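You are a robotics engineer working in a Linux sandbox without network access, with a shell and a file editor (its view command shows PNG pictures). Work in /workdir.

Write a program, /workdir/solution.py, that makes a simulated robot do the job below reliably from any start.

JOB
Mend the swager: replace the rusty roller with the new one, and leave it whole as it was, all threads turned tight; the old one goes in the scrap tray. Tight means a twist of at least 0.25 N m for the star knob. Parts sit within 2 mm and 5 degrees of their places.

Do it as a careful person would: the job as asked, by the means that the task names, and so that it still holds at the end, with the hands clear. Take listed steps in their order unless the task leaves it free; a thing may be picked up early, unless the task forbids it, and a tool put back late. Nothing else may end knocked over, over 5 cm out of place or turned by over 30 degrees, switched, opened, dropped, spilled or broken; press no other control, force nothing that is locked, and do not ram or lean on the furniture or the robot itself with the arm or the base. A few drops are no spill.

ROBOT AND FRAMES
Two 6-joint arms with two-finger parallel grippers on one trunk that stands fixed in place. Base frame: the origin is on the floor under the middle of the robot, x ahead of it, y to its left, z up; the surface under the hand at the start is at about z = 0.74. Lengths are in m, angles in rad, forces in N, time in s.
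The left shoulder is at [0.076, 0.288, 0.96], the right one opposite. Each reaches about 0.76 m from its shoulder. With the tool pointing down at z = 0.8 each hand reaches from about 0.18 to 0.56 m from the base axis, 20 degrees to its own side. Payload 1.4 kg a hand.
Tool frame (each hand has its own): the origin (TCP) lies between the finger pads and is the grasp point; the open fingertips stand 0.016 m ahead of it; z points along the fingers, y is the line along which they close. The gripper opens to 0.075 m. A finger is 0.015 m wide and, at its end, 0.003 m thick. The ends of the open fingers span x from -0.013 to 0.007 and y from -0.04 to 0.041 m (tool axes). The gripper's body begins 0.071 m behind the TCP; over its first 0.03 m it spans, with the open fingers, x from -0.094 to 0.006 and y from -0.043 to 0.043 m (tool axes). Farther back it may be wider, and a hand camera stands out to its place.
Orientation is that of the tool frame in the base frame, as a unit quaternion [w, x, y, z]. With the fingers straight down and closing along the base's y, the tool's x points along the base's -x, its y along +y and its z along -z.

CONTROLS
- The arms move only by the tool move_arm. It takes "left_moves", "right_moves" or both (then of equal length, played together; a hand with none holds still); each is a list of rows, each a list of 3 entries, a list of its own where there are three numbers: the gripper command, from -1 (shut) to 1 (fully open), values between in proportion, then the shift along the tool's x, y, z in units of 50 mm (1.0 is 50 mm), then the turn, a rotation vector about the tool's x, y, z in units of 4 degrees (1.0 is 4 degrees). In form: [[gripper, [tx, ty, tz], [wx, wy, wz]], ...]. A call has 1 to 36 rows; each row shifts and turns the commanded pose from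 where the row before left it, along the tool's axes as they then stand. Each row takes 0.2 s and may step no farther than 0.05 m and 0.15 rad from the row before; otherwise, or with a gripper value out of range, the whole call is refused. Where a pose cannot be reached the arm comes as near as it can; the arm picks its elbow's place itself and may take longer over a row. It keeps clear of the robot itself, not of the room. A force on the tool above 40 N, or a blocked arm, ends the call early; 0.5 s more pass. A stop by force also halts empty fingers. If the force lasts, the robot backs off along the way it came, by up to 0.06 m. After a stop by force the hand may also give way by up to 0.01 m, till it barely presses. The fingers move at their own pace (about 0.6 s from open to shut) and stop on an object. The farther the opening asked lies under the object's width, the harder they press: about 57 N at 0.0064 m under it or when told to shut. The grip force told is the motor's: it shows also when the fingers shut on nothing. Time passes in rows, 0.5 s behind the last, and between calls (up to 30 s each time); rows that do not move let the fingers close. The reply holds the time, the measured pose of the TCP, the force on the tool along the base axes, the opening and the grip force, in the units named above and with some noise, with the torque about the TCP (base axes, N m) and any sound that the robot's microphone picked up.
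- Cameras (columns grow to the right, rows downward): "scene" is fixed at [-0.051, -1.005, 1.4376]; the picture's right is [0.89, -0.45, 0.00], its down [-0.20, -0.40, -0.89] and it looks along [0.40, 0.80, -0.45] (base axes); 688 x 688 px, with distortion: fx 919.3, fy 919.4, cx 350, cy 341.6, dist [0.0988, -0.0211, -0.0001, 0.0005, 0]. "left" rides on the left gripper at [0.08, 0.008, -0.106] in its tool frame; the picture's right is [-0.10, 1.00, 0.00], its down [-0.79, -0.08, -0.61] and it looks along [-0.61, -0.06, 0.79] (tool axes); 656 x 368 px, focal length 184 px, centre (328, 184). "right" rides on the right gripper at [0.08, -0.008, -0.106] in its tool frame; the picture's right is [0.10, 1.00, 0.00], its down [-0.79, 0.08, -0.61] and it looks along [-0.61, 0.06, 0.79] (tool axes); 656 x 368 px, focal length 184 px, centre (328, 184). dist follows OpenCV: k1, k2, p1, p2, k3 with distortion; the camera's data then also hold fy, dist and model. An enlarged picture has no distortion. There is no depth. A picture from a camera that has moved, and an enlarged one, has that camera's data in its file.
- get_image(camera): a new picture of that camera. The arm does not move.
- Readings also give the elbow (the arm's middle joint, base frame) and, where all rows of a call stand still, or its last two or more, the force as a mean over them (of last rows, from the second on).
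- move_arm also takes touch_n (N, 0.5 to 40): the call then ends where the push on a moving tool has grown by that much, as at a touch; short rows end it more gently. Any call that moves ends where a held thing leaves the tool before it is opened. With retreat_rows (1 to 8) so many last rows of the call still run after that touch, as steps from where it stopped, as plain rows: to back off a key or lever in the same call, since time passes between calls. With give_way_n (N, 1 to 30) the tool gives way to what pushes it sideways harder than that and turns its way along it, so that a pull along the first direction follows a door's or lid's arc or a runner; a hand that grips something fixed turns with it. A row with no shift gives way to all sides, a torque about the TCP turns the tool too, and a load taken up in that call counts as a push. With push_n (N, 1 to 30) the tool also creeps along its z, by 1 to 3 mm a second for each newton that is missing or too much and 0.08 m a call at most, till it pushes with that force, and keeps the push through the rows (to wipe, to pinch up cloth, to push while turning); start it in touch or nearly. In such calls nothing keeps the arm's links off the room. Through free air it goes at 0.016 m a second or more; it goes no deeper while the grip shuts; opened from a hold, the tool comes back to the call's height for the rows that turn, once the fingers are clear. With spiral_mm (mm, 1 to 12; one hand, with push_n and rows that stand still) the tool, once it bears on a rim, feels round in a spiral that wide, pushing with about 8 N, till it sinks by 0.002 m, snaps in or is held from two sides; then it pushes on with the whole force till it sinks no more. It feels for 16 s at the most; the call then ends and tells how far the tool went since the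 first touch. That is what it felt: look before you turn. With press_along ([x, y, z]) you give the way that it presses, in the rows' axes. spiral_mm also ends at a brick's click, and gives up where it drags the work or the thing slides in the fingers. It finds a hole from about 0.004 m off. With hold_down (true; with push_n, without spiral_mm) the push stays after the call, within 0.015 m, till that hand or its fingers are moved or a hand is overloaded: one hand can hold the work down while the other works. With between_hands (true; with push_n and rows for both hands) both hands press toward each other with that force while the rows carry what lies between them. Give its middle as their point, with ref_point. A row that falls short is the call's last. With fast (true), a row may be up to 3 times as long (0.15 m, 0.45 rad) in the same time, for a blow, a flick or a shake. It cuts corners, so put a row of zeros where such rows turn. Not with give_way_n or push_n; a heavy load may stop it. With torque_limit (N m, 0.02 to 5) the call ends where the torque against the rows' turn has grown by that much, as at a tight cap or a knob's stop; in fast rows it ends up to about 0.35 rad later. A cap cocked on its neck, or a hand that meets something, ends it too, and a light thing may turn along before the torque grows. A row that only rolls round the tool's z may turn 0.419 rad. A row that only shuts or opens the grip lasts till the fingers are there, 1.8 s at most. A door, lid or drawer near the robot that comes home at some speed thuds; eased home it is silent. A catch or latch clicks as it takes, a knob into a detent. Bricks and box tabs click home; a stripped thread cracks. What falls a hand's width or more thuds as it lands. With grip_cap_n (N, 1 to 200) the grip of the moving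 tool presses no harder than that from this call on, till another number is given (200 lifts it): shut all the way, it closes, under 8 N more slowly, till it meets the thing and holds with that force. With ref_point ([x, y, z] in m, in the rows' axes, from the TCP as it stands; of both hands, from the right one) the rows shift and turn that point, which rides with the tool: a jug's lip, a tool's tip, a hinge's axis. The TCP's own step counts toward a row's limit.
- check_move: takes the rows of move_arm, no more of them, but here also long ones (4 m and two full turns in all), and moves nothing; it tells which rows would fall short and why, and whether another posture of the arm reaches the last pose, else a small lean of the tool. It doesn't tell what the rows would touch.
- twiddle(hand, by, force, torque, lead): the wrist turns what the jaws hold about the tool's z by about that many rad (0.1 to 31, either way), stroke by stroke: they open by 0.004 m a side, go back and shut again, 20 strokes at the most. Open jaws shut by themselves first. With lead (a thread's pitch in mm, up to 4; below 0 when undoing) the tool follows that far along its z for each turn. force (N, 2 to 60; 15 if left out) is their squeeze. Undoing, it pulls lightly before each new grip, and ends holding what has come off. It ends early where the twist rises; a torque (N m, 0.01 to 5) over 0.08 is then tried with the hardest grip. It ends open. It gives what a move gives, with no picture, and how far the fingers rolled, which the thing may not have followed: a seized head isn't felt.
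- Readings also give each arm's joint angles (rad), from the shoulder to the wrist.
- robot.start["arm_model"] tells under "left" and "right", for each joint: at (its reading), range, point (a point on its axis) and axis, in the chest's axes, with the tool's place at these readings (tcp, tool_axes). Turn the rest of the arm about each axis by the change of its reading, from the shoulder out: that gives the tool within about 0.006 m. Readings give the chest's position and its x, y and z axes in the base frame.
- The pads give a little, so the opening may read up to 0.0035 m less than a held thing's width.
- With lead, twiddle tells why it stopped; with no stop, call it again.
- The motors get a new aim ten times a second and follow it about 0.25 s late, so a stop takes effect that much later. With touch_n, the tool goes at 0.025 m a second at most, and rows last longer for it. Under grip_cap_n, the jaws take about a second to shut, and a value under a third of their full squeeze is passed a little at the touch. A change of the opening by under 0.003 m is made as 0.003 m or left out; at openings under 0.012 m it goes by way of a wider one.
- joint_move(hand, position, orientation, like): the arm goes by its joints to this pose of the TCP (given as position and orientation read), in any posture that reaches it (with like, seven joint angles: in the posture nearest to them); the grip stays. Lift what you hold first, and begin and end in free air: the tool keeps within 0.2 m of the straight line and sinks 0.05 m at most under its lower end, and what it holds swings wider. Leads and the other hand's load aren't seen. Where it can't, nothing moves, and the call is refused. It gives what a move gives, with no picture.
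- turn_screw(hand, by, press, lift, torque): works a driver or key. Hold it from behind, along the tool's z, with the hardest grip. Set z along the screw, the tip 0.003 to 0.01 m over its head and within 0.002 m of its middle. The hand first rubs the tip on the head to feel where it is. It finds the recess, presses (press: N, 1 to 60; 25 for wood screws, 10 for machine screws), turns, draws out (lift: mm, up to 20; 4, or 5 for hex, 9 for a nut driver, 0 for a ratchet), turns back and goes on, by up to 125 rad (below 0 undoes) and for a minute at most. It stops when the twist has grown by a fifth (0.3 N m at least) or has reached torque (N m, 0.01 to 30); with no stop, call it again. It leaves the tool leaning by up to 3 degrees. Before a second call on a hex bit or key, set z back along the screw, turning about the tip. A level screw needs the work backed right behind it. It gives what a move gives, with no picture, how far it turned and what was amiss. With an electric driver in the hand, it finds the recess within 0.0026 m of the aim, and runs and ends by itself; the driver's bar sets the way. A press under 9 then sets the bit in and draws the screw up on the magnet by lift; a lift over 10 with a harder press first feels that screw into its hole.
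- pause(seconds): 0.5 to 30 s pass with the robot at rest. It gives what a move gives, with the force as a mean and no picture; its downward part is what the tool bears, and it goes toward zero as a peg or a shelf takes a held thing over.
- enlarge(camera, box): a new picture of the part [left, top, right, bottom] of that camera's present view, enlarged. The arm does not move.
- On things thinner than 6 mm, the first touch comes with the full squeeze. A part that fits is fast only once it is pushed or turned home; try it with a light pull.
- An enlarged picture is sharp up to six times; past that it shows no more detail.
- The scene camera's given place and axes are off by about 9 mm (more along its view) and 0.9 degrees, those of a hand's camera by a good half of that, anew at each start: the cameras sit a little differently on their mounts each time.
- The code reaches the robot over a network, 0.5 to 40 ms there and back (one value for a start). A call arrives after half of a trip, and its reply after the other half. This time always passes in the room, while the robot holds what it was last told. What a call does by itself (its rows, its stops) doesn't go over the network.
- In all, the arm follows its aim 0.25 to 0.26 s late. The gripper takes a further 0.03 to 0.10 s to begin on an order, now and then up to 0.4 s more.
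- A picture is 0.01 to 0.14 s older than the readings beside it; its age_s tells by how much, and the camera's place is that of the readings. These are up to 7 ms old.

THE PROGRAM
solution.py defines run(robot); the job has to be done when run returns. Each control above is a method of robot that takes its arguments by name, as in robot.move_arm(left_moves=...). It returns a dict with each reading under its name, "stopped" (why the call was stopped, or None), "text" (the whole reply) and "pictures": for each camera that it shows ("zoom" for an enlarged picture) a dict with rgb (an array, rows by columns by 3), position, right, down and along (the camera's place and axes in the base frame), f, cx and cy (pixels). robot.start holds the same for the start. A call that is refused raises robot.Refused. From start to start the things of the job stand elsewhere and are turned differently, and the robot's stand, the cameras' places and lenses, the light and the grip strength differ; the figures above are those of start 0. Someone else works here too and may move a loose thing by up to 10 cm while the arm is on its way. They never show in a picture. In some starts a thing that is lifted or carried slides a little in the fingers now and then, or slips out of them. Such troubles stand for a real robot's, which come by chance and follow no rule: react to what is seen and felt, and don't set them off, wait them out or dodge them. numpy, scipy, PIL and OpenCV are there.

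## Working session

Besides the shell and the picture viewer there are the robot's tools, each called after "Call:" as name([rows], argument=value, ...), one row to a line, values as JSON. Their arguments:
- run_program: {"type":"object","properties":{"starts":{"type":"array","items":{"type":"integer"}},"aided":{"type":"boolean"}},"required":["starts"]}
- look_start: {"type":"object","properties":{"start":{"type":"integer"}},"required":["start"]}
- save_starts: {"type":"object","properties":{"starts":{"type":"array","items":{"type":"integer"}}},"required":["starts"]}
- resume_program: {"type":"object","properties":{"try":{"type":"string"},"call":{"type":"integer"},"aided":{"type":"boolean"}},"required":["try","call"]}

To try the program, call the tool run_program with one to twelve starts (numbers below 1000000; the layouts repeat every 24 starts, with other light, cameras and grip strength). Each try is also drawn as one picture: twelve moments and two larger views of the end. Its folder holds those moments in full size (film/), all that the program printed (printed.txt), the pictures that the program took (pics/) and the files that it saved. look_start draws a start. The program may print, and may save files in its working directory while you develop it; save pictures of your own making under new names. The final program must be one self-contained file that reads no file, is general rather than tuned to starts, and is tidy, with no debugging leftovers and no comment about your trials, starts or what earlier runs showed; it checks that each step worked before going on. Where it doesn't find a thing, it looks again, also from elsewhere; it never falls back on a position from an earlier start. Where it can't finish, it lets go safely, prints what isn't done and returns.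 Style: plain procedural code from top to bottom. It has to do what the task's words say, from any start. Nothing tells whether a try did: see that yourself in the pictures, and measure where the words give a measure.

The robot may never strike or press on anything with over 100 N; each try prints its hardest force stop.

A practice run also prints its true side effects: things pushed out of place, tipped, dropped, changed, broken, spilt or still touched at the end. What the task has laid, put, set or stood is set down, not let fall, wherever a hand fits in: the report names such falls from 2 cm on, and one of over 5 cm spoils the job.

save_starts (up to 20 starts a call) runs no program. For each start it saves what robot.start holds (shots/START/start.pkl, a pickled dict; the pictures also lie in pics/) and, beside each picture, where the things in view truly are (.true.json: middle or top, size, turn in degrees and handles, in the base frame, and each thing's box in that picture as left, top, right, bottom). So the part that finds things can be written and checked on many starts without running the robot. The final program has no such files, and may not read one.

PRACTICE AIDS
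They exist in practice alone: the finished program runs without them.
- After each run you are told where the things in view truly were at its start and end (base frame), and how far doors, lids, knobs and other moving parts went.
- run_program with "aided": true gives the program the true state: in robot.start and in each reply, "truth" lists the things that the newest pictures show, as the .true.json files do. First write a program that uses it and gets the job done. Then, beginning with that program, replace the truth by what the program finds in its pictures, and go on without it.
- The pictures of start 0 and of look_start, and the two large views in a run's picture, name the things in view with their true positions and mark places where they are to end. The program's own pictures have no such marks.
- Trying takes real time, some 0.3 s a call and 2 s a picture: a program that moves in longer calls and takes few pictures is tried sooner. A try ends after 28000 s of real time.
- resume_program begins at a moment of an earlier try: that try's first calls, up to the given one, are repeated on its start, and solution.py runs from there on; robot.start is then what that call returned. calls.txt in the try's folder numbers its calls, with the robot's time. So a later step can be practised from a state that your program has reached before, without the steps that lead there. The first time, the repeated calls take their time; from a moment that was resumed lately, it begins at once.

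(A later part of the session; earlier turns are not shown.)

Call:
run_program(starts=[26,30,35,42,27,31,44,46], aided=true)

```text
start 26: the program ran to its end; ended at 985 s after 654 calls; force stops 0; side effects: none; picture: runs/055_start26/film.png
truly, at the start (base frame, m): new roller middle [0.596, 0.275, 0.752], turned 59.0 degrees; black roller middle [0.48, 0.022, 0.792], turned -90.0 degrees; beading disc middle [0.48, 0.1, 0.801], turned -90.0 degrees; ring spacer middle [0.48, 0.1, 0.83], turned -90.0 degrees; bronze collar middle [0.48, 0.178, 0.82], turned -90.0 degrees; bronze collar middle [0.48, 0.022, 0.82], turned -90.0 degrees; bridge bar middle [0.48, 0.1, 0.843], turned -90.0 degrees; star knob middle [0.48, 0.1, 0.862], turned -90.0 degrees; rusty roller middle [0.48, 0.178, 0.792], turned -90.0 degrees; scrap tray top [0.489, -0.194, 0.744], turned -127.0 degrees; scrap tray middle [0.489, -0.194, 0.752], turned -127.0 degrees
truly, at the end (base frame, m): new roller middle [0.48, 0.178, 0.792], turned 44.0 degrees; black roller middle [0.48, 0.022, 0.792], turned -90.0 degrees; beading disc middle [0.48, 0.1, 0.801], turned -65.0 degrees; ring spacer middle [0.48, 0.1, 0.83], turned -90.0 degrees; bronze collar middle [0.48, 0.178, 0.82], turned -89.0 degrees; bronze collar middle [0.48, 0.022, 0.82], turned -90.0 degrees; bridge bar middle [0.48, 0.1, 0.843], turned -90.0 degrees; star knob middle [0.48, 0.1, 0.862], turned 142.0 degrees; rusty roller middle [0.488, -0.197, 0.756], turned -129.0 degrees; scrap tray top [0.489, -0.194, 0.744], turned -127.0 degrees; scrap tray middle [0.489, -0.194, 0.752], turned -127.0 degrees
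139 The bar slipped out of the fingers.
175 The collar slipped out of the fingers.
248 SETUP flip True right 0.0056
654 The swager is mended.

start 30: the program ran to its end; ended at 939 s after 624 calls; force stops 2, the hardest at 44 N; side effects: none; picture: runs/055_start30/film.png
truly, at the start (base frame, m): new roller middle [0.318, 0.051, 0.752], turned -21.0 degrees; black roller middle [0.48, -0.078, 0.792], turned -90.0 degrees; beading disc middle [0.48, 0.0, 0.801], turned -90.0 degrees; ring spacer middle [0.48, 0.0, 0.83], turned -90.0 degrees; bronze collar middle [0.48, 0.078, 0.82], turned -90.0 degrees; bronze collar middle [0.48, -0.078, 0.82], turned -90.0 degrees; bridge bar middle [0.48, 0.0, 0.843], turned -90.0 degrees; star knob middle [0.48, 0.0, 0.862], turned -90.0 degrees; rusty roller middle [0.48, 0.078, 0.792], turned -90.0 degrees; scrap tray top [0.475, -0.271, 0.744], turned -112.0 degrees; scrap tray middle [0.475, -0.271, 0.752], turned -112.0 degrees
truly, at the end (base frame, m): new roller middle [0.48, 0.078, 0.792], turned 10.0 degrees; black roller middle [0.48, -0.078, 0.792], turned -90.0 degrees; beading disc middle [0.48, 0.0, 0.801], turned -91.0 degrees; ring spacer middle [0.48, 0.0, 0.83], turned -91.0 degrees; bronze collar middle [0.48, 0.078, 0.82], turned -91.0 degrees; bronze collar middle [0.48, -0.078, 0.82], turned -90.0 degrees; bridge bar middle [0.481, -0.001, 0.843], turned -90.0 degrees; star knob middle [0.48, 0.0, 0.862], turned 22.0 degrees; rusty roller middle [0.483, -0.27, 0.756], turned -97.0 degrees; scrap tray top [0.475, -0.271, 0.744], turned -112.0 degrees; scrap tray middle [0.475, -0.271, 0.752], turned -112.0 degrees
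215 SETUP flip True right 0.0073
624 The swager is mended.

start 35: the program ran to its end; ended at 980 s after 660 calls; force stops 4, the hardest at 48 N; side effects: none; picture: runs/055_start35/film.png
truly, at the start (base frame, m): new roller middle [0.552, -0.046, 0.752], turned 59.0 degrees; black roller middle [0.43, -0.078, 0.792], turned -90.0 degrees; beading disc middle [0.43, 0.0, 0.801], turned -90.0 degrees; ring spacer middle [0.43, 0.0, 0.83], turned -90.0 degrees; bronze collar middle [0.43, 0.078, 0.82], turned -90.0 degrees; bronze collar middle [0.43, -0.078, 0.82], turned -90.0 degrees; bridge bar middle [0.43, 0.0, 0.843], turned -90.0 degrees; star knob middle [0.43, 0.0, 0.862], turned -90.0 degrees; rusty roller middle [0.43, 0.078, 0.792], turned -90.0 degrees; scrap tray top [0.468, -0.307, 0.744], turned -108.0 degrees; scrap tray middle [0.468, -0.307, 0.752], turned -108.0 degrees
truly, at the end (base frame, m): new roller middle [0.43, 0.078, 0.792], turned 15.0 degrees; black roller middle [0.43, -0.078, 0.792], turned -90.0 degrees; beading disc middle [0.43, 0.0, 0.801], turned -94.0 degrees; ring spacer middle [0.43, 0.0, 0.83], turned -75.0 degrees; bronze collar middle [0.43, 0.078, 0.82], turned -91.0 degrees; bronze collar middle [0.43, -0.078, 0.82], turned -90.0 degrees; bridge bar middle [0.43, -0.001, 0.843], turned -90.0 degrees; star knob middle [0.43, 0.0, 0.862], turned -99.0 degrees; rusty roller middle [0.478, -0.309, 0.756], turned -107.0 degrees; scrap tray top [0.468, -0.307, 0.744], turned -108.0 degrees; scrap tray middle [0.468, -0.307, 0.752], turned -108.0 degrees
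220 SETUP flip True right 0.0072
660 The swager is mended.

start 42: the program ran to its end; ended at 967 s after 642 calls; force stops 0; side effects: none; picture: runs/055_start42/film.png
truly, at the start (base frame, m): new roller middle [0.448, 0.172, 0.752], turned 76.0 degrees; black roller middle [0.43, -0.178, 0.792], turned -90.0 degrees; beading disc middle [0.43, -0.1, 0.801], turned -90.0 degrees; ring spacer middle [0.43, -0.1, 0.83], turned -90.0 degrees; bronze collar middle [0.43, -0.022, 0.82], turned -90.0 degrees; bronze collar middle [0.43, -0.178, 0.82], turned -90.0 degrees; bridge bar middle [0.43, -0.1, 0.843], turned -90.0 degrees; star knob middle [0.43, -0.1, 0.862], turned -90.0 degrees; rusty roller middle [0.43, -0.022, 0.792], turned -90.0 degrees; scrap tray top [0.342, -0.317, 0.744], turned -54.0 degrees; scrap tray middle [0.342, -0.317, 0.752], turned -54.0 degrees; leaflet middle [0.642, -0.022, 0.873], turned -96.0 degrees
truly, at the end (base frame, m): new roller middle [0.43, -0.022, 0.792], turned 54.0 degrees; black roller middle [0.43, -0.178, 0.792], turned -90.0 degrees; beading disc middle [0.43, -0.1, 0.801], turned -176.0 degrees; ring spacer middle [0.43, -0.1, 0.83], turned -89.0 degrees; bronze collar middle [0.43, -0.022, 0.82], turned -90.0 degrees; bronze collar middle [0.43, -0.178, 0.82], turned -90.0 degrees; bridge bar middle [0.43, -0.1, 0.843], turned -90.0 degrees; star knob middle [0.43, -0.1, 0.862], turned -98.0 degrees; rusty roller middle [0.344, -0.319, 0.756], turned -159.0 degrees; scrap tray top [0.342, -0.317, 0.744], turned -54.0 degrees; scrap tray middle [0.342, -0.317, 0.752], turned -54.0 degrees; purple tea tin middle [0.29, 0.75, 0.773], turned -90.0 degrees; orange tea tin middle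 [0.375, 0.75, 0.773], turned -90.0 degrees
214 SETUP flip True right 0.0053
308 The disc is not where it was.
642 The swager is mended.

start 27: the program ran to its end; ended at 941 s after 615 calls; force stops 3, the hardest at 49 N; side effects: none; picture: runs/055_start27/film.png
truly, at the start (base frame, m): new roller middle [0.553, 0.166, 0.752], turned 125.0 degrees; black roller middle [0.43, -0.078, 0.792], turned -90.0 degrees; beading disc middle [0.43, 0.0, 0.801], turned -90.0 degrees; ring spacer middle [0.43, 0.0, 0.83], turned -90.0 degrees; bronze collar middle [0.43, 0.078, 0.82], turned -90.0 degrees; bronze collar middle [0.43, -0.078, 0.82], turned -90.0 degrees; bridge bar middle [0.43, 0.0, 0.843], turned -90.0 degrees; star knob middle [0.43, 0.0, 0.862], turned -90.0 degrees; rusty roller middle [0.43, 0.078, 0.792], turned -90.0 degrees; scrap tray top [0.466, -0.301, 0.744], turned -68.0 degrees; scrap tray middle [0.466, -0.301, 0.752], turned -68.0 degrees
truly, at the end (base frame, m): new roller middle [0.43, 0.078, 0.792], turned 107.0 degrees; black roller middle [0.43, -0.078, 0.792], turned -90.0 degrees; beading disc middle [0.43, 0.0, 0.801], turned -98.0 degrees; ring spacer middle [0.43, 0.0, 0.83], turned -90.0 degrees; bronze collar middle [0.43, 0.078, 0.82], turned -90.0 degrees; bronze collar middle [0.43, -0.078, 0.82], turned -90.0 degrees; bridge bar middle [0.43, -0.001, 0.843], turned -90.0 degrees; star knob middle [0.43, 0.0, 0.862], turned -98.0 degrees; rusty roller middle [0.471, -0.305, 0.756], turned -112.0 degrees; scrap tray top [0.466, -0.301, 0.744], turned -68.0 degrees; scrap tray middle [0.466, -0.301, 0.752], turned -68.0 degrees
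224 SETUP flip True right 0.0082
615 The swager is mended.

start 31: the program ran to its end; ended at 980 s after 622 calls; force stops 0; side effects: none; picture: runs/055_start31/film.png
truly, at the start (base frame, m): new roller middle [0.307, 0.227, 0.752], turned -42.0 degrees; black roller middle [0.48, 0.022, 0.792], turned -90.0 degrees; beading disc middle [0.48, 0.1, 0.801], turned -90.0 degrees; ring spacer middle [0.48, 0.1, 0.83], turned -90.0 degrees; bronze collar middle [0.48, 0.178, 0.82], turned -90.0 degrees; bronze collar middle [0.48, 0.022, 0.82], turned -90.0 degrees; bridge bar middle [0.48, 0.1, 0.843], turned -90.0 degrees; star knob middle [0.48, 0.1, 0.862], turned -90.0 degrees; rusty roller middle [0.48, 0.178, 0.792], turned -90.0 degrees; scrap tray top [0.417, -0.174, 0.744], turned -98.0 degrees; scrap tray middle [0.417, -0.174, 0.752], turned -98.0 degrees
truly, at the end (base frame, m): new roller middle [0.48, 0.178, 0.792], turned 6.0 degrees; black roller middle [0.48, 0.022, 0.792], turned -90.0 degrees; beading disc middle [0.48, 0.1, 0.801], turned -138.0 degrees; ring spacer middle [0.48, 0.1, 0.83], turned -79.0 degrees; bronze collar middle [0.48, 0.178, 0.82], turned -90.0 degrees; bronze collar middle [0.48, 0.022, 0.82], turned -90.0 degrees; bridge bar middle [0.48, 0.1, 0.843], turned -90.0 degrees; star knob middle [0.48, 0.1, 0.862], turned -98.0 degrees; rusty roller middle [0.42, -0.178, 0.756], turned -128.0 degrees; scrap tray top [0.417, -0.174, 0.744], turned -98.0 degrees; scrap tray middle [0.417, -0.174, 0.752], turned -98.0 degrees
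187 The spacer slipped out of the fingers.
217 SETUP flip True right 0.0065
622 The swager is mended.

start 44: the program ran to its end; ended at 937 s after 644 calls; force stops 0; side effects: none; picture: runs/055_start44/film.png
truly, at the start (base frame, m): new roller middle [0.516, 0.222, 0.752], turned -158.0 degrees; black roller middle [0.48, -0.078, 0.792], turned -90.0 degrees; beading disc middle [0.48, 0.0, 0.801], turned -90.0 degrees; ring spacer middle [0.48, 0.0, 0.83], turned -90.0 degrees; bronze collar middle [0.48, 0.078, 0.82], turned -90.0 degrees; bronze collar middle [0.48, -0.078, 0.82], turned -90.0 degrees; bridge bar middle [0.48, 0.0, 0.843], turned -90.0 degrees; star knob middle [0.48, 0.0, 0.862], turned -90.0 degrees; rusty roller middle [0.48, 0.078, 0.792], turned -90.0 degrees; scrap tray top [0.386, -0.219, 0.744], turned -67.0 degrees; scrap tray middle [0.386, -0.219, 0.752], turned -67.0 degrees; leaflet middle [0.715, 0.013, 0.873], turned -100.0 degrees
truly, at the end (base frame, m): new roller middle [0.48, 0.078, 0.792], turned 178.0 degrees; black roller middle [0.48, -0.078, 0.792], turned -90.0 degrees; beading disc middle [0.48, 0.0, 0.801], turned -134.0 degrees; ring spacer middle [0.48, 0.0, 0.83], turned -90.0 degrees; bronze collar middle [0.48, 0.078, 0.82], turned -91.0 degrees; bronze collar middle [0.48, -0.078, 0.82], turned -90.0 degrees; bridge bar middle [0.48, 0.0, 0.843], turned -90.0 degrees; star knob middle [0.48, 0.0, 0.862], turned -102.0 degrees; rusty roller middle [0.387, -0.222, 0.756], turned -110.0 degrees; scrap tray top [0.386, -0.219, 0.744], turned -67.0 degrees; scrap tray middle [0.386, -0.219, 0.752], turned -67.0 degrees
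222 SETUP flip True right 0.0073
447 The bar slipped out of the fingers.
644 The swager is mended.

start 46: the program ran to its end; ended at 973 s after 610 calls; force stops 0; side effects: none; picture: runs/055_start46/film.png
truly, at the start (base frame, m): new roller middle [0.345, 0.203, 0.752], turned -154.0 degrees; black roller middle [0.48, -0.178, 0.792], turned -90.0 degrees; beading disc middle [0.48, -0.1, 0.801], turned -90.0 degrees; ring spacer middle [0.48, -0.1, 0.83], turned -90.0 degrees; bronze collar middle [0.48, -0.022, 0.82], turned -90.0 degrees; bronze collar middle [0.48, -0.178, 0.82], turned -90.0 degrees; bridge bar middle [0.48, -0.1, 0.843], turned -90.0 degrees; star knob middle [0.48, -0.1, 0.862], turned -90.0 degrees; rusty roller middle [0.48, -0.022, 0.792], turned -90.0 degrees; scrap tray top [0.487, -0.419, 0.744], turned -66.0 degrees; scrap tray middle [0.487, -0.419, 0.752], turned -66.0 degrees
truly, at the end (base frame, m): new roller middle [0.48, -0.022, 0.792], turned -144.0 degrees; black roller middle [0.48, -0.178, 0.792], turned -90.0 degrees; beading disc middle [0.48, -0.1, 0.801], turned -83.0 degrees; ring spacer middle [0.48, -0.1, 0.83], turned -89.0 degrees; bronze collar middle [0.48, -0.022, 0.82], turned -91.0 degrees; bronze collar middle [0.48, -0.178, 0.82], turned -90.0 degrees; bridge bar middle [0.48, -0.1, 0.843], turned -90.0 degrees; star knob middle [0.48, -0.1, 0.862], turned -98.0 degrees; rusty roller middle [0.489, -0.418, 0.756], turned -125.0 degrees; scrap tray top [0.487, -0.419, 0.744], turned -66.0 degrees; scrap tray middle [0.487, -0.419, 0.752], turned -66.0 degrees; purple tea tin middle [0.34, 0.75, 0.773], turned -90.0 degrees
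218 SETUP flip True left 0.0066
610 The swager is mended.
```

```bash
cd /workdir; for r in 30 35 27; do echo == $r; grep -n -B4 -A2 -E "^\[[0-9]+ [0-9]+s\] ! " runs/055_start$r/log.txt | grep -v -E "torque|twist" | grep -E -B4 -A2 "force|Force|N " | grep -v swing | sed 's/  */ /g' | cut -c1-185 | head -34; done
```

```text
== 30
143-[273 449s] == deliver rusty roller
144-[274 453s] went left sag [0.9 0.7 0.3]
145-[275 458s] went right sag [ 6.9 -24.8 24.9]
146-[276 458s] sight right 0.88/289 innov [ 9.7 -15.6 -5.1 -1.8 -0.4 -0.5] rest [-0.4 0.4 -0.3]
147:[278 461s] ! stopped in row 4 (right hand): the force on the tool passed its limit at 44 N (the reading ['stops so far: 1, the hardest at 44 N']
148:[279 462s] ! ['stops so far: 1, the hardest at 44 N']
149:[280 464s] ! ['stops so far: 1, the hardest at 44 N']
150-[280 464s] UNSETTLED tip [13.6 33.8 96.2] yaw 11.4 tilt 34.3 w 68.9 F [ -3.6 -14.3 9.7] T [-0.15 -0.05 -0.03]
151:[281 465s] ! stopped in row 4 (right hand): the held thing left the tool; the commanded pose is now the ['stops so far: 1, the hardest at 44 N']
152:[282 467s] ! ['stops so far: 1, the hardest at 44 N']
153:[283 468s] ! stopped in row 5 (right hand): the force on the tool passed its limit at 44 N (the reading ['stops so far: 2, the hardest at 44 N']
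154:[284 470s] ! ['stops so far: 2, the hardest at 44 N']
155:[285 471s] ! ['stops so far: 2, the hardest at 44 N']
== 35
141-[277 448s] == deliver rusty roller
142-[278 452s] went left sag [2.1 0.5 1.1]
143-[279 458s] went right sag [-17.4 -48.1 21.7]
144-[280 458s] sight right 0.92/388 innov [ 0.9 -0.8 1.8 -0.9 0. -0.1] rest [-0.2 0.3 -0.1]
145:[281 459s] ! stopped in row 5 (right hand): the force on the tool passed its limit at 40 N (the reading ['stops so far: 1, the hardest at 40 N']
146:[282 461s] ! ['stops so far: 1, the hardest at 40 N']
147:[283 462s] ! stopped in row 4 (right hand): the force on the tool passed its limit at 41 N (the reading ['stops so far: 2, the hardest at 41 N']
148:[284 464s] ! ['stops so far: 2, the hardest at 41 N']
149-[284 464s] UNSETTLED tip [-4.6 25.7 97.6] yaw 12.3 tilt 25.5 w 68.6 F [-2.6 -7.9 6.1] T [-0.14 -0.04 -0.18]
150:[285 466s] ! ['stops so far: 2, the hardest at 41 N']
151:[286 467s] ! stopped in row 4 (right hand): the force on the tool passed its limit at 48 N (the reading ['stops so far: 3, the hardest at 48 N']
152:[287 468s] ! ['stops so far: 3, the hardest at 48 N']
153:[288 470s] ! stopped in row 4 (right hand): the force on the tool passed its limit at 44 N (the reading ['stops so far: 4, the hardest at 48 N']
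154:[289 471s] ! ['stops so far: 4, the hardest at 48 N']
155-[289 471s] UNSETTLED tip [ 2.2 22.6 80.8] yaw 12.3 tilt 26.1 w 66.7 F [ -6.4 -13.1 13.7] T [ 0.9 -0.29 0.32]
== 27
144-[278 444s] == deliver rusty roller
145-[279 448s] went left sag [ 0.3 -3. 2.2]
146-[280 453s] went right sag [ -1. -21. 32.4]
147-[281 453s] sight right 0.90/320 innov [10.3 -7.6 -0.2 -1.3 0.2 -0.3] rest [-0.1 0.3 -0.1]
148:[283 456s] ! stopped in row 3 (right hand): the force on the tool passed its limit at 49 N (the reading ['stops so far: 1, the hardest at 49 N']
149:[284 457s] ! ['stops so far: 1, the hardest at 49 N']
150:[285 458s] ! ['stops so far: 1, the hardest at 49 N']
151-[285 458s] UNSETTLED tip [ 5.2 48.2 116.5] yaw 14.4 tilt 28.7 w 66.6 F [ -7.3 -17. 26.3] T [0.51 0.27 0.41]
152:[286 459s] ! ['stops so far: 1, the hardest at 49 N']
153:[287 460s] ! stopped in row 2 (right hand): the force on the tool passed its limit at 47 N (the reading ['stops so far: 2, the hardest at 49 N']
154:[288 462s] ! ['stops so far: 2, the hardest at 49 N']
155:[289 463s] ! stopped in row 3 (right hand): the force on the tool passed its limit at 46 N (the reading ['stops so far: 3, the hardest at 49 N']
156:[290 464s] ! ['stops so far: 3, the hardest at 49 N']
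157-[290 464s] UNSETTLED tip [ 6.4 42.2 117.5] yaw 14.2 tilt 29.3 w 67.0 F [ -7. -13. 20.8] T [0.49 0.19 0.33]
```

```bash
cd /workdir && ls && ls runs | tail -20 && wc -l src/*.py && cat mk.sh lg.sh
```

```text
dev
lg.sh
mk.sh
pics
runs
shots
sm.py
solution.py
src
start0
050_start309
050_start310
050_start311
051_start304
052_start304
053_start304
054_start25
054_start26
054_start30
054_start35
054_start39
054_start42
055_start26
055_start27
055_start30
055_start31
055_start35
055_start42
055_start44
055_start46
   92 src/10_head.py
  164 src/20_shapes.py
  228 src/30_arm.py
  236 src/35_plan.py
  232 src/40_vision.py
  310 src/50_survey.py
  347 src/60_parts.py
  133 src/90_run.py
 1742 total
#!/bin/bash
# mk.sh [experiment.py|-] [run_dir call|end]: development build
cd /workdir; E=$1; [ "$E" = "-" ] && E=""
cat src/*.py $E dev/debug.py > solution.py
if [ -n "$2" ]; then python - $2 $3 <<'EOF2'
import sys,pickle,zlib,base64
d=pickle.load(open('runs/'+sys.argv[1]+'/dbg.pkl','rb'))
st=d['state'] if sys.argv[2]=='end' else d['marks'][int(sys.argv[2])][1]
open('solution.py','a').write('RESUME=%r\n'%base64.b64encode(zlib.compress(st)).decode())
EOF2
fi
python -c "import solution"
#!/bin/bash
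# lg.sh run from to : compact log between two call numbers
awk -v a=$2 -v b=$3 '{n=substr($1,2)+0} /^\[/{k=(n>=a&&n<=b)} k' runs/$1/log.txt | grep -v "${4:-xxxx}" | sed 's/ left \[[^]]*\]$//; s/tilt \[0. 0.\]//; s/  */ /g; s/\[ /[/g; s/ \]/]/g' | cut -c1-${5:-170}
```

```bash
cd /workdir && cat src/10_head.py src/20_shapes.py src/30_arm.py
```

```text
"""Mend the swager: strip it down to the rusty roller, swap the roller, build it up again.

The hand cameras measure everything by fitting the outlines of known shapes to their pictures.
All places are kept in the swager's frame: origin on the bench under the middle post, x away
from the robot, y to the left, z up. Poses are 4 x 4 matrices; lengths are in metres, except
in the descriptions of shapes, which are in millimetres.
"""
import cv2
import numpy as np
from numpy.linalg import inv as inverse, norm
from scipy.spatial import ConvexHull

BENCH_HEIGHT = 0.74
POST_SPACING = 0.078
JOINTS = [0, 1, 3, 4, 5, 6]
FULL_OPENING = 0.075
FINGERTIP = np.array([-0.001, 0.0, 0.016])

arms = {}        # side: all that is known of that arm
things = {}      # name: pose, of each thing that is neither held nor lost
lost = {}        # name: the pose where it was last thought to be
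seats = {}       # name: the pose in which the part belongs on the swager
mounted = set()  # the parts that are on their posts
done = set()     # the closing steps that are done


class Trouble(Exception):
    """A step that did not work."""


class Astray(Trouble):
    """A thing, named by the first argument, is not where it was thought to be."""


# ---------------------------------------------------------------- poses

def turn(vector):
    return cv2.Rodrigues(np.array(vector, float))[0]


def pose(place=(0, 0, 0), axes=np.eye(3)):
    result = np.eye(4)
    result[:3, :3], result[:3, 3] = axes, place
    return result


def twist(six):
    return pose(six[:3], turn(six[3:]))


def yawed(place, yaw):
    return pose(place, turn([0, 0, yaw]))


def apply(a, points):
    return np.asarray(points) @ a[:3, :3].T + a[:3, 3]


def gap(a, b):
    """The shift and the rotation vector that lead from pose a to pose b."""
    return np.r_[b[:3, 3] - a[:3, 3], cv2.Rodrigues(b[:3, :3] @ a[:3, :3].T)[0].ravel()]


def moved(a, six):
    return pose(a[:3, 3] + six[:3], turn(six[3:]) @ a[:3, :3])


def raised(a, height):
    return pose(a[:3, 3] + [0, 0, height], a[:3, :3])


def at_height(a, height):
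    return raised(a, height - a[2, 3])


def apart(a, b):
    return norm(a[:2, 3] - b[:2, 3])


def heading(vector):
    return np.arctan2(vector[1], vector[0])


def wrapped(angle, period=2 * np.pi):
    return (angle + period / 2) % period - period / 2


def squared_up(axes):
    u, _, v = np.linalg.svd(axes)
    return u @ v


# ---------------------------------------------------------------- shapes

# Ranges of log(red / green), log(green / blue) and brightness, all relative to the bare bench.
COLOURS = {
    "bench": [(-0.07, 0.06), (-0.08, 0.06), (0.27, 1.5)],
    "steel": [(-0.15, 0.15), (-0.2, 0.2), (0.5, 9.0)],
    "white": [(-0.04, 0.14), (-0.04, 0.18), (0.55, 9.0)],
    "bright white": [(0.02, 0.12), (0.02, 0.14), (1.3, 9.0)],
    "dark": [(-0.3, 0.25), (-0.3, 0.3), (-1.0, 0.72)],
    "black": [(-0.3, 0.25), (-0.3, 0.3), (0.0, 0.45)],
    "blue": [(-0.9, -0.1), (-0.8, -0.14), (0.24, 9.0)],
    "yellow": [(-0.05, 0.45), (0.4, 4.0), (0.25, 9.0)],
    "brass": [(-0.05, 0.45), (0.2, 4.0), (0.25, 9.0)],
    "orange": [(0.4, 1.1), (0.35, 4.0), (0.2, 9.0)],
    "bronze": [(0.3, 1.1), (0.22, 4.0), (0.2, 9.0)],
    "rust": [(0.18, 0.95), (0.05, 0.4), (0.18, 9.0)],
    "red": [(0.18, 3.0), (-0.25, 0.25), (0.2, 9.0)],
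    "deep red": [(0.6, 3.0), (-0.25, 0.3), (0.2, 9.0)],
}
HUES = list(COLOURS)
RANGES = np.array(list(COLOURS.values()), np.float32)


def solid(corners, colour):
    """The convex hull of some corners, with what is needed to draw its outline."""
    corners = np.array(corners, float) / 1000
    hull = ConvexHull(corners)
    face, k = np.divmod(np.arange(hull.simplices.size), 3)
    other = hull.neighbors[face, k]
    bend = (hull.equations[face, :3] * hull.equations[other, :3]).sum(1)
    keep = (face < other) & (bend < 0.99999)
    face, k, other = face[keep], k[keep], other[keep]
    middle = corners.mean(0)
    return {"corners": corners, "colour": HUES.index(colour), "middle": middle,
            "radius": norm(corners - middle, axis=1).max(),
            "edges": np.c_[hull.simplices[face, (k + 1) % 3], hull.simplices[face, (k + 2) % 3]],
            "sides": hull.equations[np.c_[face, other]],
            "planes": np.unique(hull.equations.round(7), axis=0)}


def lathe(profile, y=0):
    angles = np.arange(48) * np.pi / 24
    return [(r * np.cos(a), y + r * np.sin(a), z) for r, z in profile for a in angles]


def drum(radius, low, high, bevel=0.0, y=0):
    return lathe([(radius - bevel, low), (radius, low + bevel),
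                  (radius, high - bevel), (radius - bevel, high)], y)


def mirrored(corners):
    return [(i * x, j * y, z) for x, y, z in corners for i in (1, -1) for j in (1, -1)]


def box(xs, ys, zs):
    return [(x, y, z) for x in xs for y in ys for z in zs]


def roller_shape(colour):
    return [solid(drum(25.95, 0, 24, 1.0), colour), solid(drum(13.5, -0.05, 24.05), "steel")]


def knob_shape():
    pair = np.array(mirrored([(0.8, 24.15, 0), (2.5, 23.7, 0), (4.4, 22.4, 0), (9.65, 16.7, 0)]))
    layers = ((12.6, 0.927), (14.4, 1), (25.5, 1), (28.5, 0.875))
    lobes = np.vstack([pair * scale + [0, 0, z] for z, scale in layers])
    return [solid(lobes @ turn([0, 0, np.pi / 2 + k * np.pi / 3]).T, "red") for k in range(3)] + [
        solid(drum(11.8, 0, 12.6), "steel")]


def finger_shape(sign):
    tip = box((3.5, -6.6), (0, 1.8), [16]) + box([6.3], (0, 1.8), [12.8])
    knee = box([6.3], (0, 6.3), [-13.4]) + box([-18], (0, 5), [4])
    root = [(6.3, 2.5, -42), (6.6, 17.8, -42), (-58.5, 2.5, -42), (-58.5, 12, -42)]
    heel = box((6.5, -85), (3, 22), [-70])
    return [solid(np.array(corners) * [1, sign, 1], "black")
            for corners in (tip + knee, knee + root, root + heel)]


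def base_shape():
    plate = mirrored([(55.7, 40.3, 9.5), (29.7, 111.8, 9.5), (55.7, 40.3, 28.6), (29.7, 111.8, 28.6),
                      (54.5, 40.1, 8.3), (28.8, 110.6, 8.3), (54.5, 40.1, 29.8), (28.8, 110.6, 29.8)])
    shape = [solid(plate, "blue"), solid(box((-56.8, -50), (-32, 32), (12, 27.3)), "white"),
             solid(mirrored([(29, 137, 0), (29, 137, 6)]), "steel"),
             solid(drum(10, 30, 97), "steel"), solid(drum(4.9, 90, 122), "steel")]
    return shape + [solid(lathe([(6, 30), (6, 107), (3.8, 112)], y), "steel") for y in (78, -78)]


def tray_shape():
    rim = np.array(mirrored([(x - inset, y - inset, z) for x, y in ((85, 62), (82.7, 67.7), (77, 70))
                             for z, inset in ((0, 3), (3, 0), (25, 0))]))
    walls = [rim[sign * rim[:, axis] > edge] for axis, edge in ((0, 79), (1, 64)) for sign in (1, -1)]
    floor = box((-80, 80), (-65, 65), (0, 4))
    labels = [solid(box((-42, 42), (69 * sign, 70.6 * sign), (-0.3, 21)), "steel") for sign in (1, -1)]
    return [solid(corners, "red") for corners in [floor] + walls] + labels


SHAPES = {
    "base": base_shape(),
    "black roller": roller_shape("black"),
    "rusty roller": roller_shape("rust"),
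    "new roller": roller_shape("brass"),
    "disc": [solid(drum(50.4, 0.5, 25.5), "white"), solid(drum(55.9, 25.4, 28.6), "white"),
             solid(drum(20, 28, 43), "white")],
    "spacer": [solid(drum(15.9, 0, 14, 0.4), "dark")],
    "collar": [solid(drum(11.85, 0, 33, 0.4), "bronze")],
    "far collar": [solid(drum(11.85, 0, 33, 0.4), "bronze")],
    "bar": [solid(mirrored([(95.95, 15.9, 0.2), (95.95, 15.9, 9.9)]), "yellow")],
    "knob": knob_shape(),
    "tray": tray_shape(),
    "finger+": finger_shape(1),
    "finger-": finger_shape(-1),
    "palm": [solid(box((10, -94), (-55, 55), (-68, -100)), "steel")],
}
GRIPPER = ("finger+", "finger-", "palm")


def part(grip, width, top, edge, weight, period=0.0):
    return {"grip": np.array(grip) / 1000, "width": width / 1000, "top": top / 1000, "edge": edge / 1000,
            "weight": weight, "period": period}


# For each part: where the fingertips go and how wide it is there; the height of its post and of
# the edge where the fit gets close; its weight in N; the turn that maps it onto itself, if not round.
PARTS = {
    "knob": part((0, 0, 12), 41, 123, 123, 0.8, np.pi / 3),
    "bar": part((-14, 0, 3), 31.8, 123, 123, 2.2, np.pi),
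    "collar": part((0, 0, 14), 23.7, 112, 112, 1.0),
    "spacer": part((0, 0, 5), 31.6, 123, 97, 0.5),
    "disc": part((0, 0, 32.5), 40, 123, 97, 3.0),
    "rusty roller": part((0, 0, 7), 52, 112, 112, 4.0),
    "new roller": part((0, 0, 7), 52, 112, 112, 4.0),
}
STACK = ["disc", "spacer", "collar", "bar", "knob"]
PITCH = 0.0015
THREAD_START = 0.117
TIGHTENING_TORQUE = 0.5


def add_fallen(form, name, lean, middle, width, period):
    """Enters a way in which a part can lie as a thing of its own, to be gripped over its origin."""
    axes = turn([0, np.radians(lean), 0]) @ turn([0, 0, np.pi / 2])
    lowest = min((piece["corners"] @ axes[2]).min() for piece in SHAPES[name])
    attitude = pose([-axes[0, 2] * middle / 1000, 0, -lowest], axes)
    SHAPES[form] = [solid(1000 * apply(attitude, piece["corners"]), HUES[piece["colour"]])
                    for piece in SHAPES[name]]
    height = max(axes[2, 2] * middle - 1000 * lowest - 5, 5)
    PARTS[form] = part((0, 0, height), width, 0, 0, PARTS[name]["weight"], period)
    FALLEN[form] = {"part": name, "attitude": attitude}


FALLEN = {}
add_fallen("lying collar", "collar", 90, 16.5, 23.7, np.pi)
add_fallen("lying spacer", "spacer", 90, 7, 31.6, np.pi)
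add_fallen("leaning knob", "knob", 58, 20, 48.2, np.pi)
add_fallen("lying knob", "knob", 90, 20, 48.2, np.pi)
add_fallen("upturned knob", "knob", 180, 20, 48.2, np.pi / 3)
add_fallen("upturned disc", "disc", 180, 4, 6.5, 0)
BY_THE_BORE = ("upturned disc",)  # too wide for the fingers, which spread inside it instead


def part_of(name):
    return FALLEN[name]["part"] if name in FALLEN else name

# ---------------------------------------------------------------- the arms

# An arm's errors: the pose of the robot's base (6), joint offsets (6), each joint's give under
# the hand's weight (6), and a remainder (6) that holds only near the posture last seen.
ERROR_SPREAD = np.array([0.05, 0.05, 0.004, 0.002, 0.002, 0.05] + [0.035] * 6
                        + [0.001, 0.04, 0.04, 0.1, 0.1, 0.001] + [0.001] * 3 + [0.003] * 3)
JOINT_STIFFNESS = np.array([70, 70, 70, 12, 12, 12])


def camera_pose(picture):
    return pose(picture["position"], squared_up(np.c_[picture["right"], picture["down"], picture["along"]]))


def read_pose(reply, side):
    w, *v = reply[side + "_orientation"]
    axes = turn(np.array(v) / norm(v) * 2 * np.arctan2(norm(v), w))
    return pose(reply[side + "_position"], axes)


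def new_arm(robot, side):
    model, chest = robot.start["arm_model"][side], np.array(robot.start["chest position"])
    axes = np.array(model["axis"])[JOINTS]
    picture = robot.start["pictures"][side]
    mount = inverse(read_pose(robot.start, side)) @ camera_pose(picture)
    arm = {"robot": robot, "side": side, "sign": 1 if side == "left" else -1,
           "zero": np.array(model["at"])[JOINTS], "range": np.array(model["range"])[JOINTS],
           "points": np.array(model["point"])[JOINTS] + chest,
           "axes": axes / norm(axes, axis=1)[:, None],
           "tool": pose(model["tcp"] + chest, squared_up(np.array(model["tool_axes"]).T)),
           "lens": {"f": picture["f"], "centre": np.array([picture["cx"], picture["cy"]]),
                    "size": np.array(picture["rgb"].shape[1::-1])},
           "mount": mount,
           "errors": np.zeros(24), "doubt": np.diag(ERROR_SPREAD ** 2), "seen at": None,
           "opening": FULL_OPENING, "held": None, "grasp": None, "lead": np.zeros(6)}
    arm["errors"][2] = -BENCH_HEIGHT
    take_readings(arm, robot.start)
    arm["aim"] = arm["joints"]
    return arm


def chain(arm, joints):
    """The tool's pose in the robot's frame at these joint angles, and its Jacobian."""
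    rotation, shift, points, axes = np.eye(3), np.zeros(3), [], []
    for point, axis, angle in zip(arm["points"], arm["axes"], joints - arm["zero"]):
        points.append(rotation @ point + shift)
        axes.append(rotation @ axis)
        rotation = rotation @ turn(axis * angle)
        shift = points[-1] - rotation @ point
    tool = pose(shift, rotation) @ arm["tool"]
    return tool, np.hstack([np.cross(axes, tool[:3, 3] - points), axes]).T


def weight_levers(arm, joints):
    tool, jacobian = chain(arm, joints)
    return jacobian[2] + np.cross(jacobian[3:].T, tool[:3, :3] @ [-0.04, 0, -0.1])[:, 2]


def robot_frame(arm):
    return twist(arm["errors"][:6])


def true_chain(arm, joints):
    """The tool's true pose in the swager's frame at these joint readings, and its Jacobian."""
    errors, base = arm["errors"], robot_frame(arm)
    tool, jacobian = chain(arm, joints + errors[6:12] + errors[12:18] * weight_levers(arm, joints))
    return moved(base @ tool, errors[18:]), np.kron(np.eye(2), base[:3, :3]) @ jacobian


def joints_for(arm, target, seed, model=true_chain, steps=20):
    """The joint readings at which the tool has this pose; None if there are none."""
    joints = np.array(seed, float)
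    for _ in range(steps):
        tool, jacobian = model(arm, joints)
        miss = gap(tool, target)
        if np.abs(miss).max() < 2e-5:
            return joints
        step = np.linalg.solve(jacobian.T @ jacobian + 1e-6 * np.eye(6), jacobian.T @ miss)
        joints = np.clip(joints + step / max(1, np.abs(step).max() / 0.4), *arm["range"].T)
    return None


def take_readings(arm, reply):
    side = arm["side"]
    joints = np.array(reply[side + "_joint angles"])[JOINTS]
    finer = joints_for(arm, read_pose(reply, side), joints, chain)
    arm["joints"] = joints if finer is None else finer
    arm["width"] = reply[side + "_width"]
    arm["force"] = np.array(reply[side + "_ft_force"])
    arm["torque"] = np.array(reply[side + "_ft_torque"])


def tool_pose(arm):
    return true_chain(arm, arm["joints"])[0]


def held_pose(arm):
    return tool_pose(arm) @ arm["grasp"]


def learn_errors(arm, tool, weight):
    """Kalman update of the arm's errors from a measured tool pose with this information matrix."""
    joints = arm["joints"]
    if arm["seen at"] is not None:
        kept = np.exp(-0.2 - norm(joints - arm["seen at"]) / 0.6)
        fade = np.r_[np.ones(18), np.full(6, kept)]
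        arm["errors"] = arm["errors"] * fade
        arm["doubt"] = arm["doubt"] * np.outer(fade, fade) + np.diag((1 - fade ** 2) * ERROR_SPREAD ** 2)
    before, firmness = arm["errors"].copy(), inverse(arm["doubt"])
    for _ in range(4):
        expected, jacobian = true_chain(arm, joints)
        by_base = np.eye(6)
        by_base[:3, 3:] = np.cross(np.eye(3), expected[:3, 3] - arm["errors"][:3]).T
        slope = np.hstack([by_base, jacobian, jacobian * weight_levers(arm, joints), np.eye(6)])
        total = firmness + slope.T @ weight @ slope
        pull = slope.T @ weight @ gap(expected, tool) + firmness @ (before - arm["errors"])
        arm["errors"] = arm["errors"] + np.linalg.solve(total, pull)
    arm["doubt"], arm["seen at"] = inverse(total), joints


def hand_pose(tip, yaw, tilt):
    """The tool's pose with the fingertips at tip, leaning forward by tilt along the heading yaw."""
    axes = turn([0, 0, yaw]) @ turn([0, -tilt, 0]) @ np.diag([-1.0, 1.0, -1.0])
    return pose(tip - axes @ FINGERTIP, axes)


def hand_angles(tool):
    """The fingertips' place, the yaw and the tilt of a tool pose."""
    return apply(tool, FINGERTIP), heading(tool[:3, 1]) - np.pi / 2, np.arctan2(-tool[2, 0], -tool[2, 2])


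def bearing(arm, place):
    """The heading from the arm's shoulder to a place."""
    return heading(place - apply(robot_frame(arm), arm["points"][0]))


def still(arm, count=1):
    return [[2 * arm["opening"] / FULL_OPENING - 1, [0, 0, 0], [0, 0, 0]]] * count


def send(arm, rows, **options):
    """Plays rows; returns why they were stopped, if they were."""
    for first in range(0, len(rows), 36):
        reply = arm["robot"].move_arm(**{arm["side"] + "_moves": rows[first:first + 36]}, **options)
        take_readings(arm, reply)
        if reply["stopped"]:
            arm["aim"], arm["lead"] = arm["joints"], np.zeros(6)
        name, left = arm["held"], "left the tool" in (reply["stopped"] or "")
        if name and (left or abs(arm["width"] - PARTS[name]["width"]) > max(0.3 * PARTS[name]["width"], 0.007)):
            things[name], arm["held"] = held_pose(arm), None
            raise Astray(name, "slipped out of the fingers")
        if reply["stopped"]:
            return reply["stopped"]
    return None


def follow(arm, path, **options):
    """Leads the aim through true poses. In contact the tool stays behind its aim and presses.

    The soft joints sag under a held part, so their command leads the aim by that much.
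    """
    rows, joints, lead = [], arm["aim"], arm["lead"]
    weight = PARTS[arm["held"]]["weight"] if arm["held"] else 0
    for target in path:
        following = joints_for(arm, target, joints)
        if following is None:
            if target is path[-1]:
                raise Trouble("a pose is out of reach")
            continue
        start = joints + lead
        joints, lead = following, weight * chain(arm, following)[1][2] / JOINT_STIFFNESS
        whole = gap(chain(arm, start)[0], chain(arm, joints + lead)[0])
        count = int(max(norm(whole[:3]) / 0.045, norm(whole[3:]) / 0.145)) + 1
        tools = [chain(arm, between)[0] for between in np.linspace(start, joints + lead, count + 1)]
        for before, after in zip(tools, tools[1:]):
            step = gap(np.eye(4), inverse(before) @ after)
            rows.append([still(arm)[0][0], (step[:3] / 0.05).tolist(), (step[3:] / np.radians(4)).tolist()])
    arm["aim"], arm["lead"] = joints, lead
    return send(arm, rows + still(arm), **options)


def aimed_pose(arm):
    return true_chain(arm, arm["aim"])[0]


def line(start, end, stride):
    """Evenly spaced poses that take the fingertips along a straight line."""
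    tip = pose(FINGERTIP)
    change = gap(start @ tip, end @ tip)
    count = int(max(norm(change[:3]) / stride, norm(change[3:]) / 0.11)) + 1
    return [moved(start @ tip, change * (k + 1) / count) @ inverse(tip) for k in range(count)]


def go(arm, target, stride=0.02, **options):
    return follow(arm, line(aimed_pose(arm), target, stride), **options)


def rise(arm, height):
    go(arm, raised(tool_pose(arm), height), 0.01)


def sink(arm, depth):
    """Lowers the aim by a depth; returns how far the tool follows."""
    before = tool_pose(arm)[2, 3]
    go(arm, raised(aimed_pose(arm), -depth), 0.005)
    return before - tool_pose(arm)[2, 3]


def settle(arm, target, tolerance, tries=4):
    """Corrects the soft joints' lag until the tool stands at the target; tells if it came close.

    If it did, the tool is in free air, and what the command now has beyond the aim is kept.
    """
    for gain in [1.0, 1.0] + [0.7] * (tries - 2) + [0.0]:
        miss = gap(tool_pose(arm) @ pose(FINGERTIP), target @ pose(FINGERTIP))
        distance = norm(miss * [1, 1, 0.6, 0.05, 0.05, 0.05])
        if distance < tolerance or not gain:
            break
        go(arm, moved(aimed_pose(arm), gain * gap(tool_pose(arm), target)))
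    if distance < 0.004:
        arm["aim"] = arm["joints"]
    return distance < 0.004


def set_fingers(arm, opening):
    arm["opening"] = float(np.clip(opening, 0, FULL_OPENING))
    send(arm, still(arm, 1))
```

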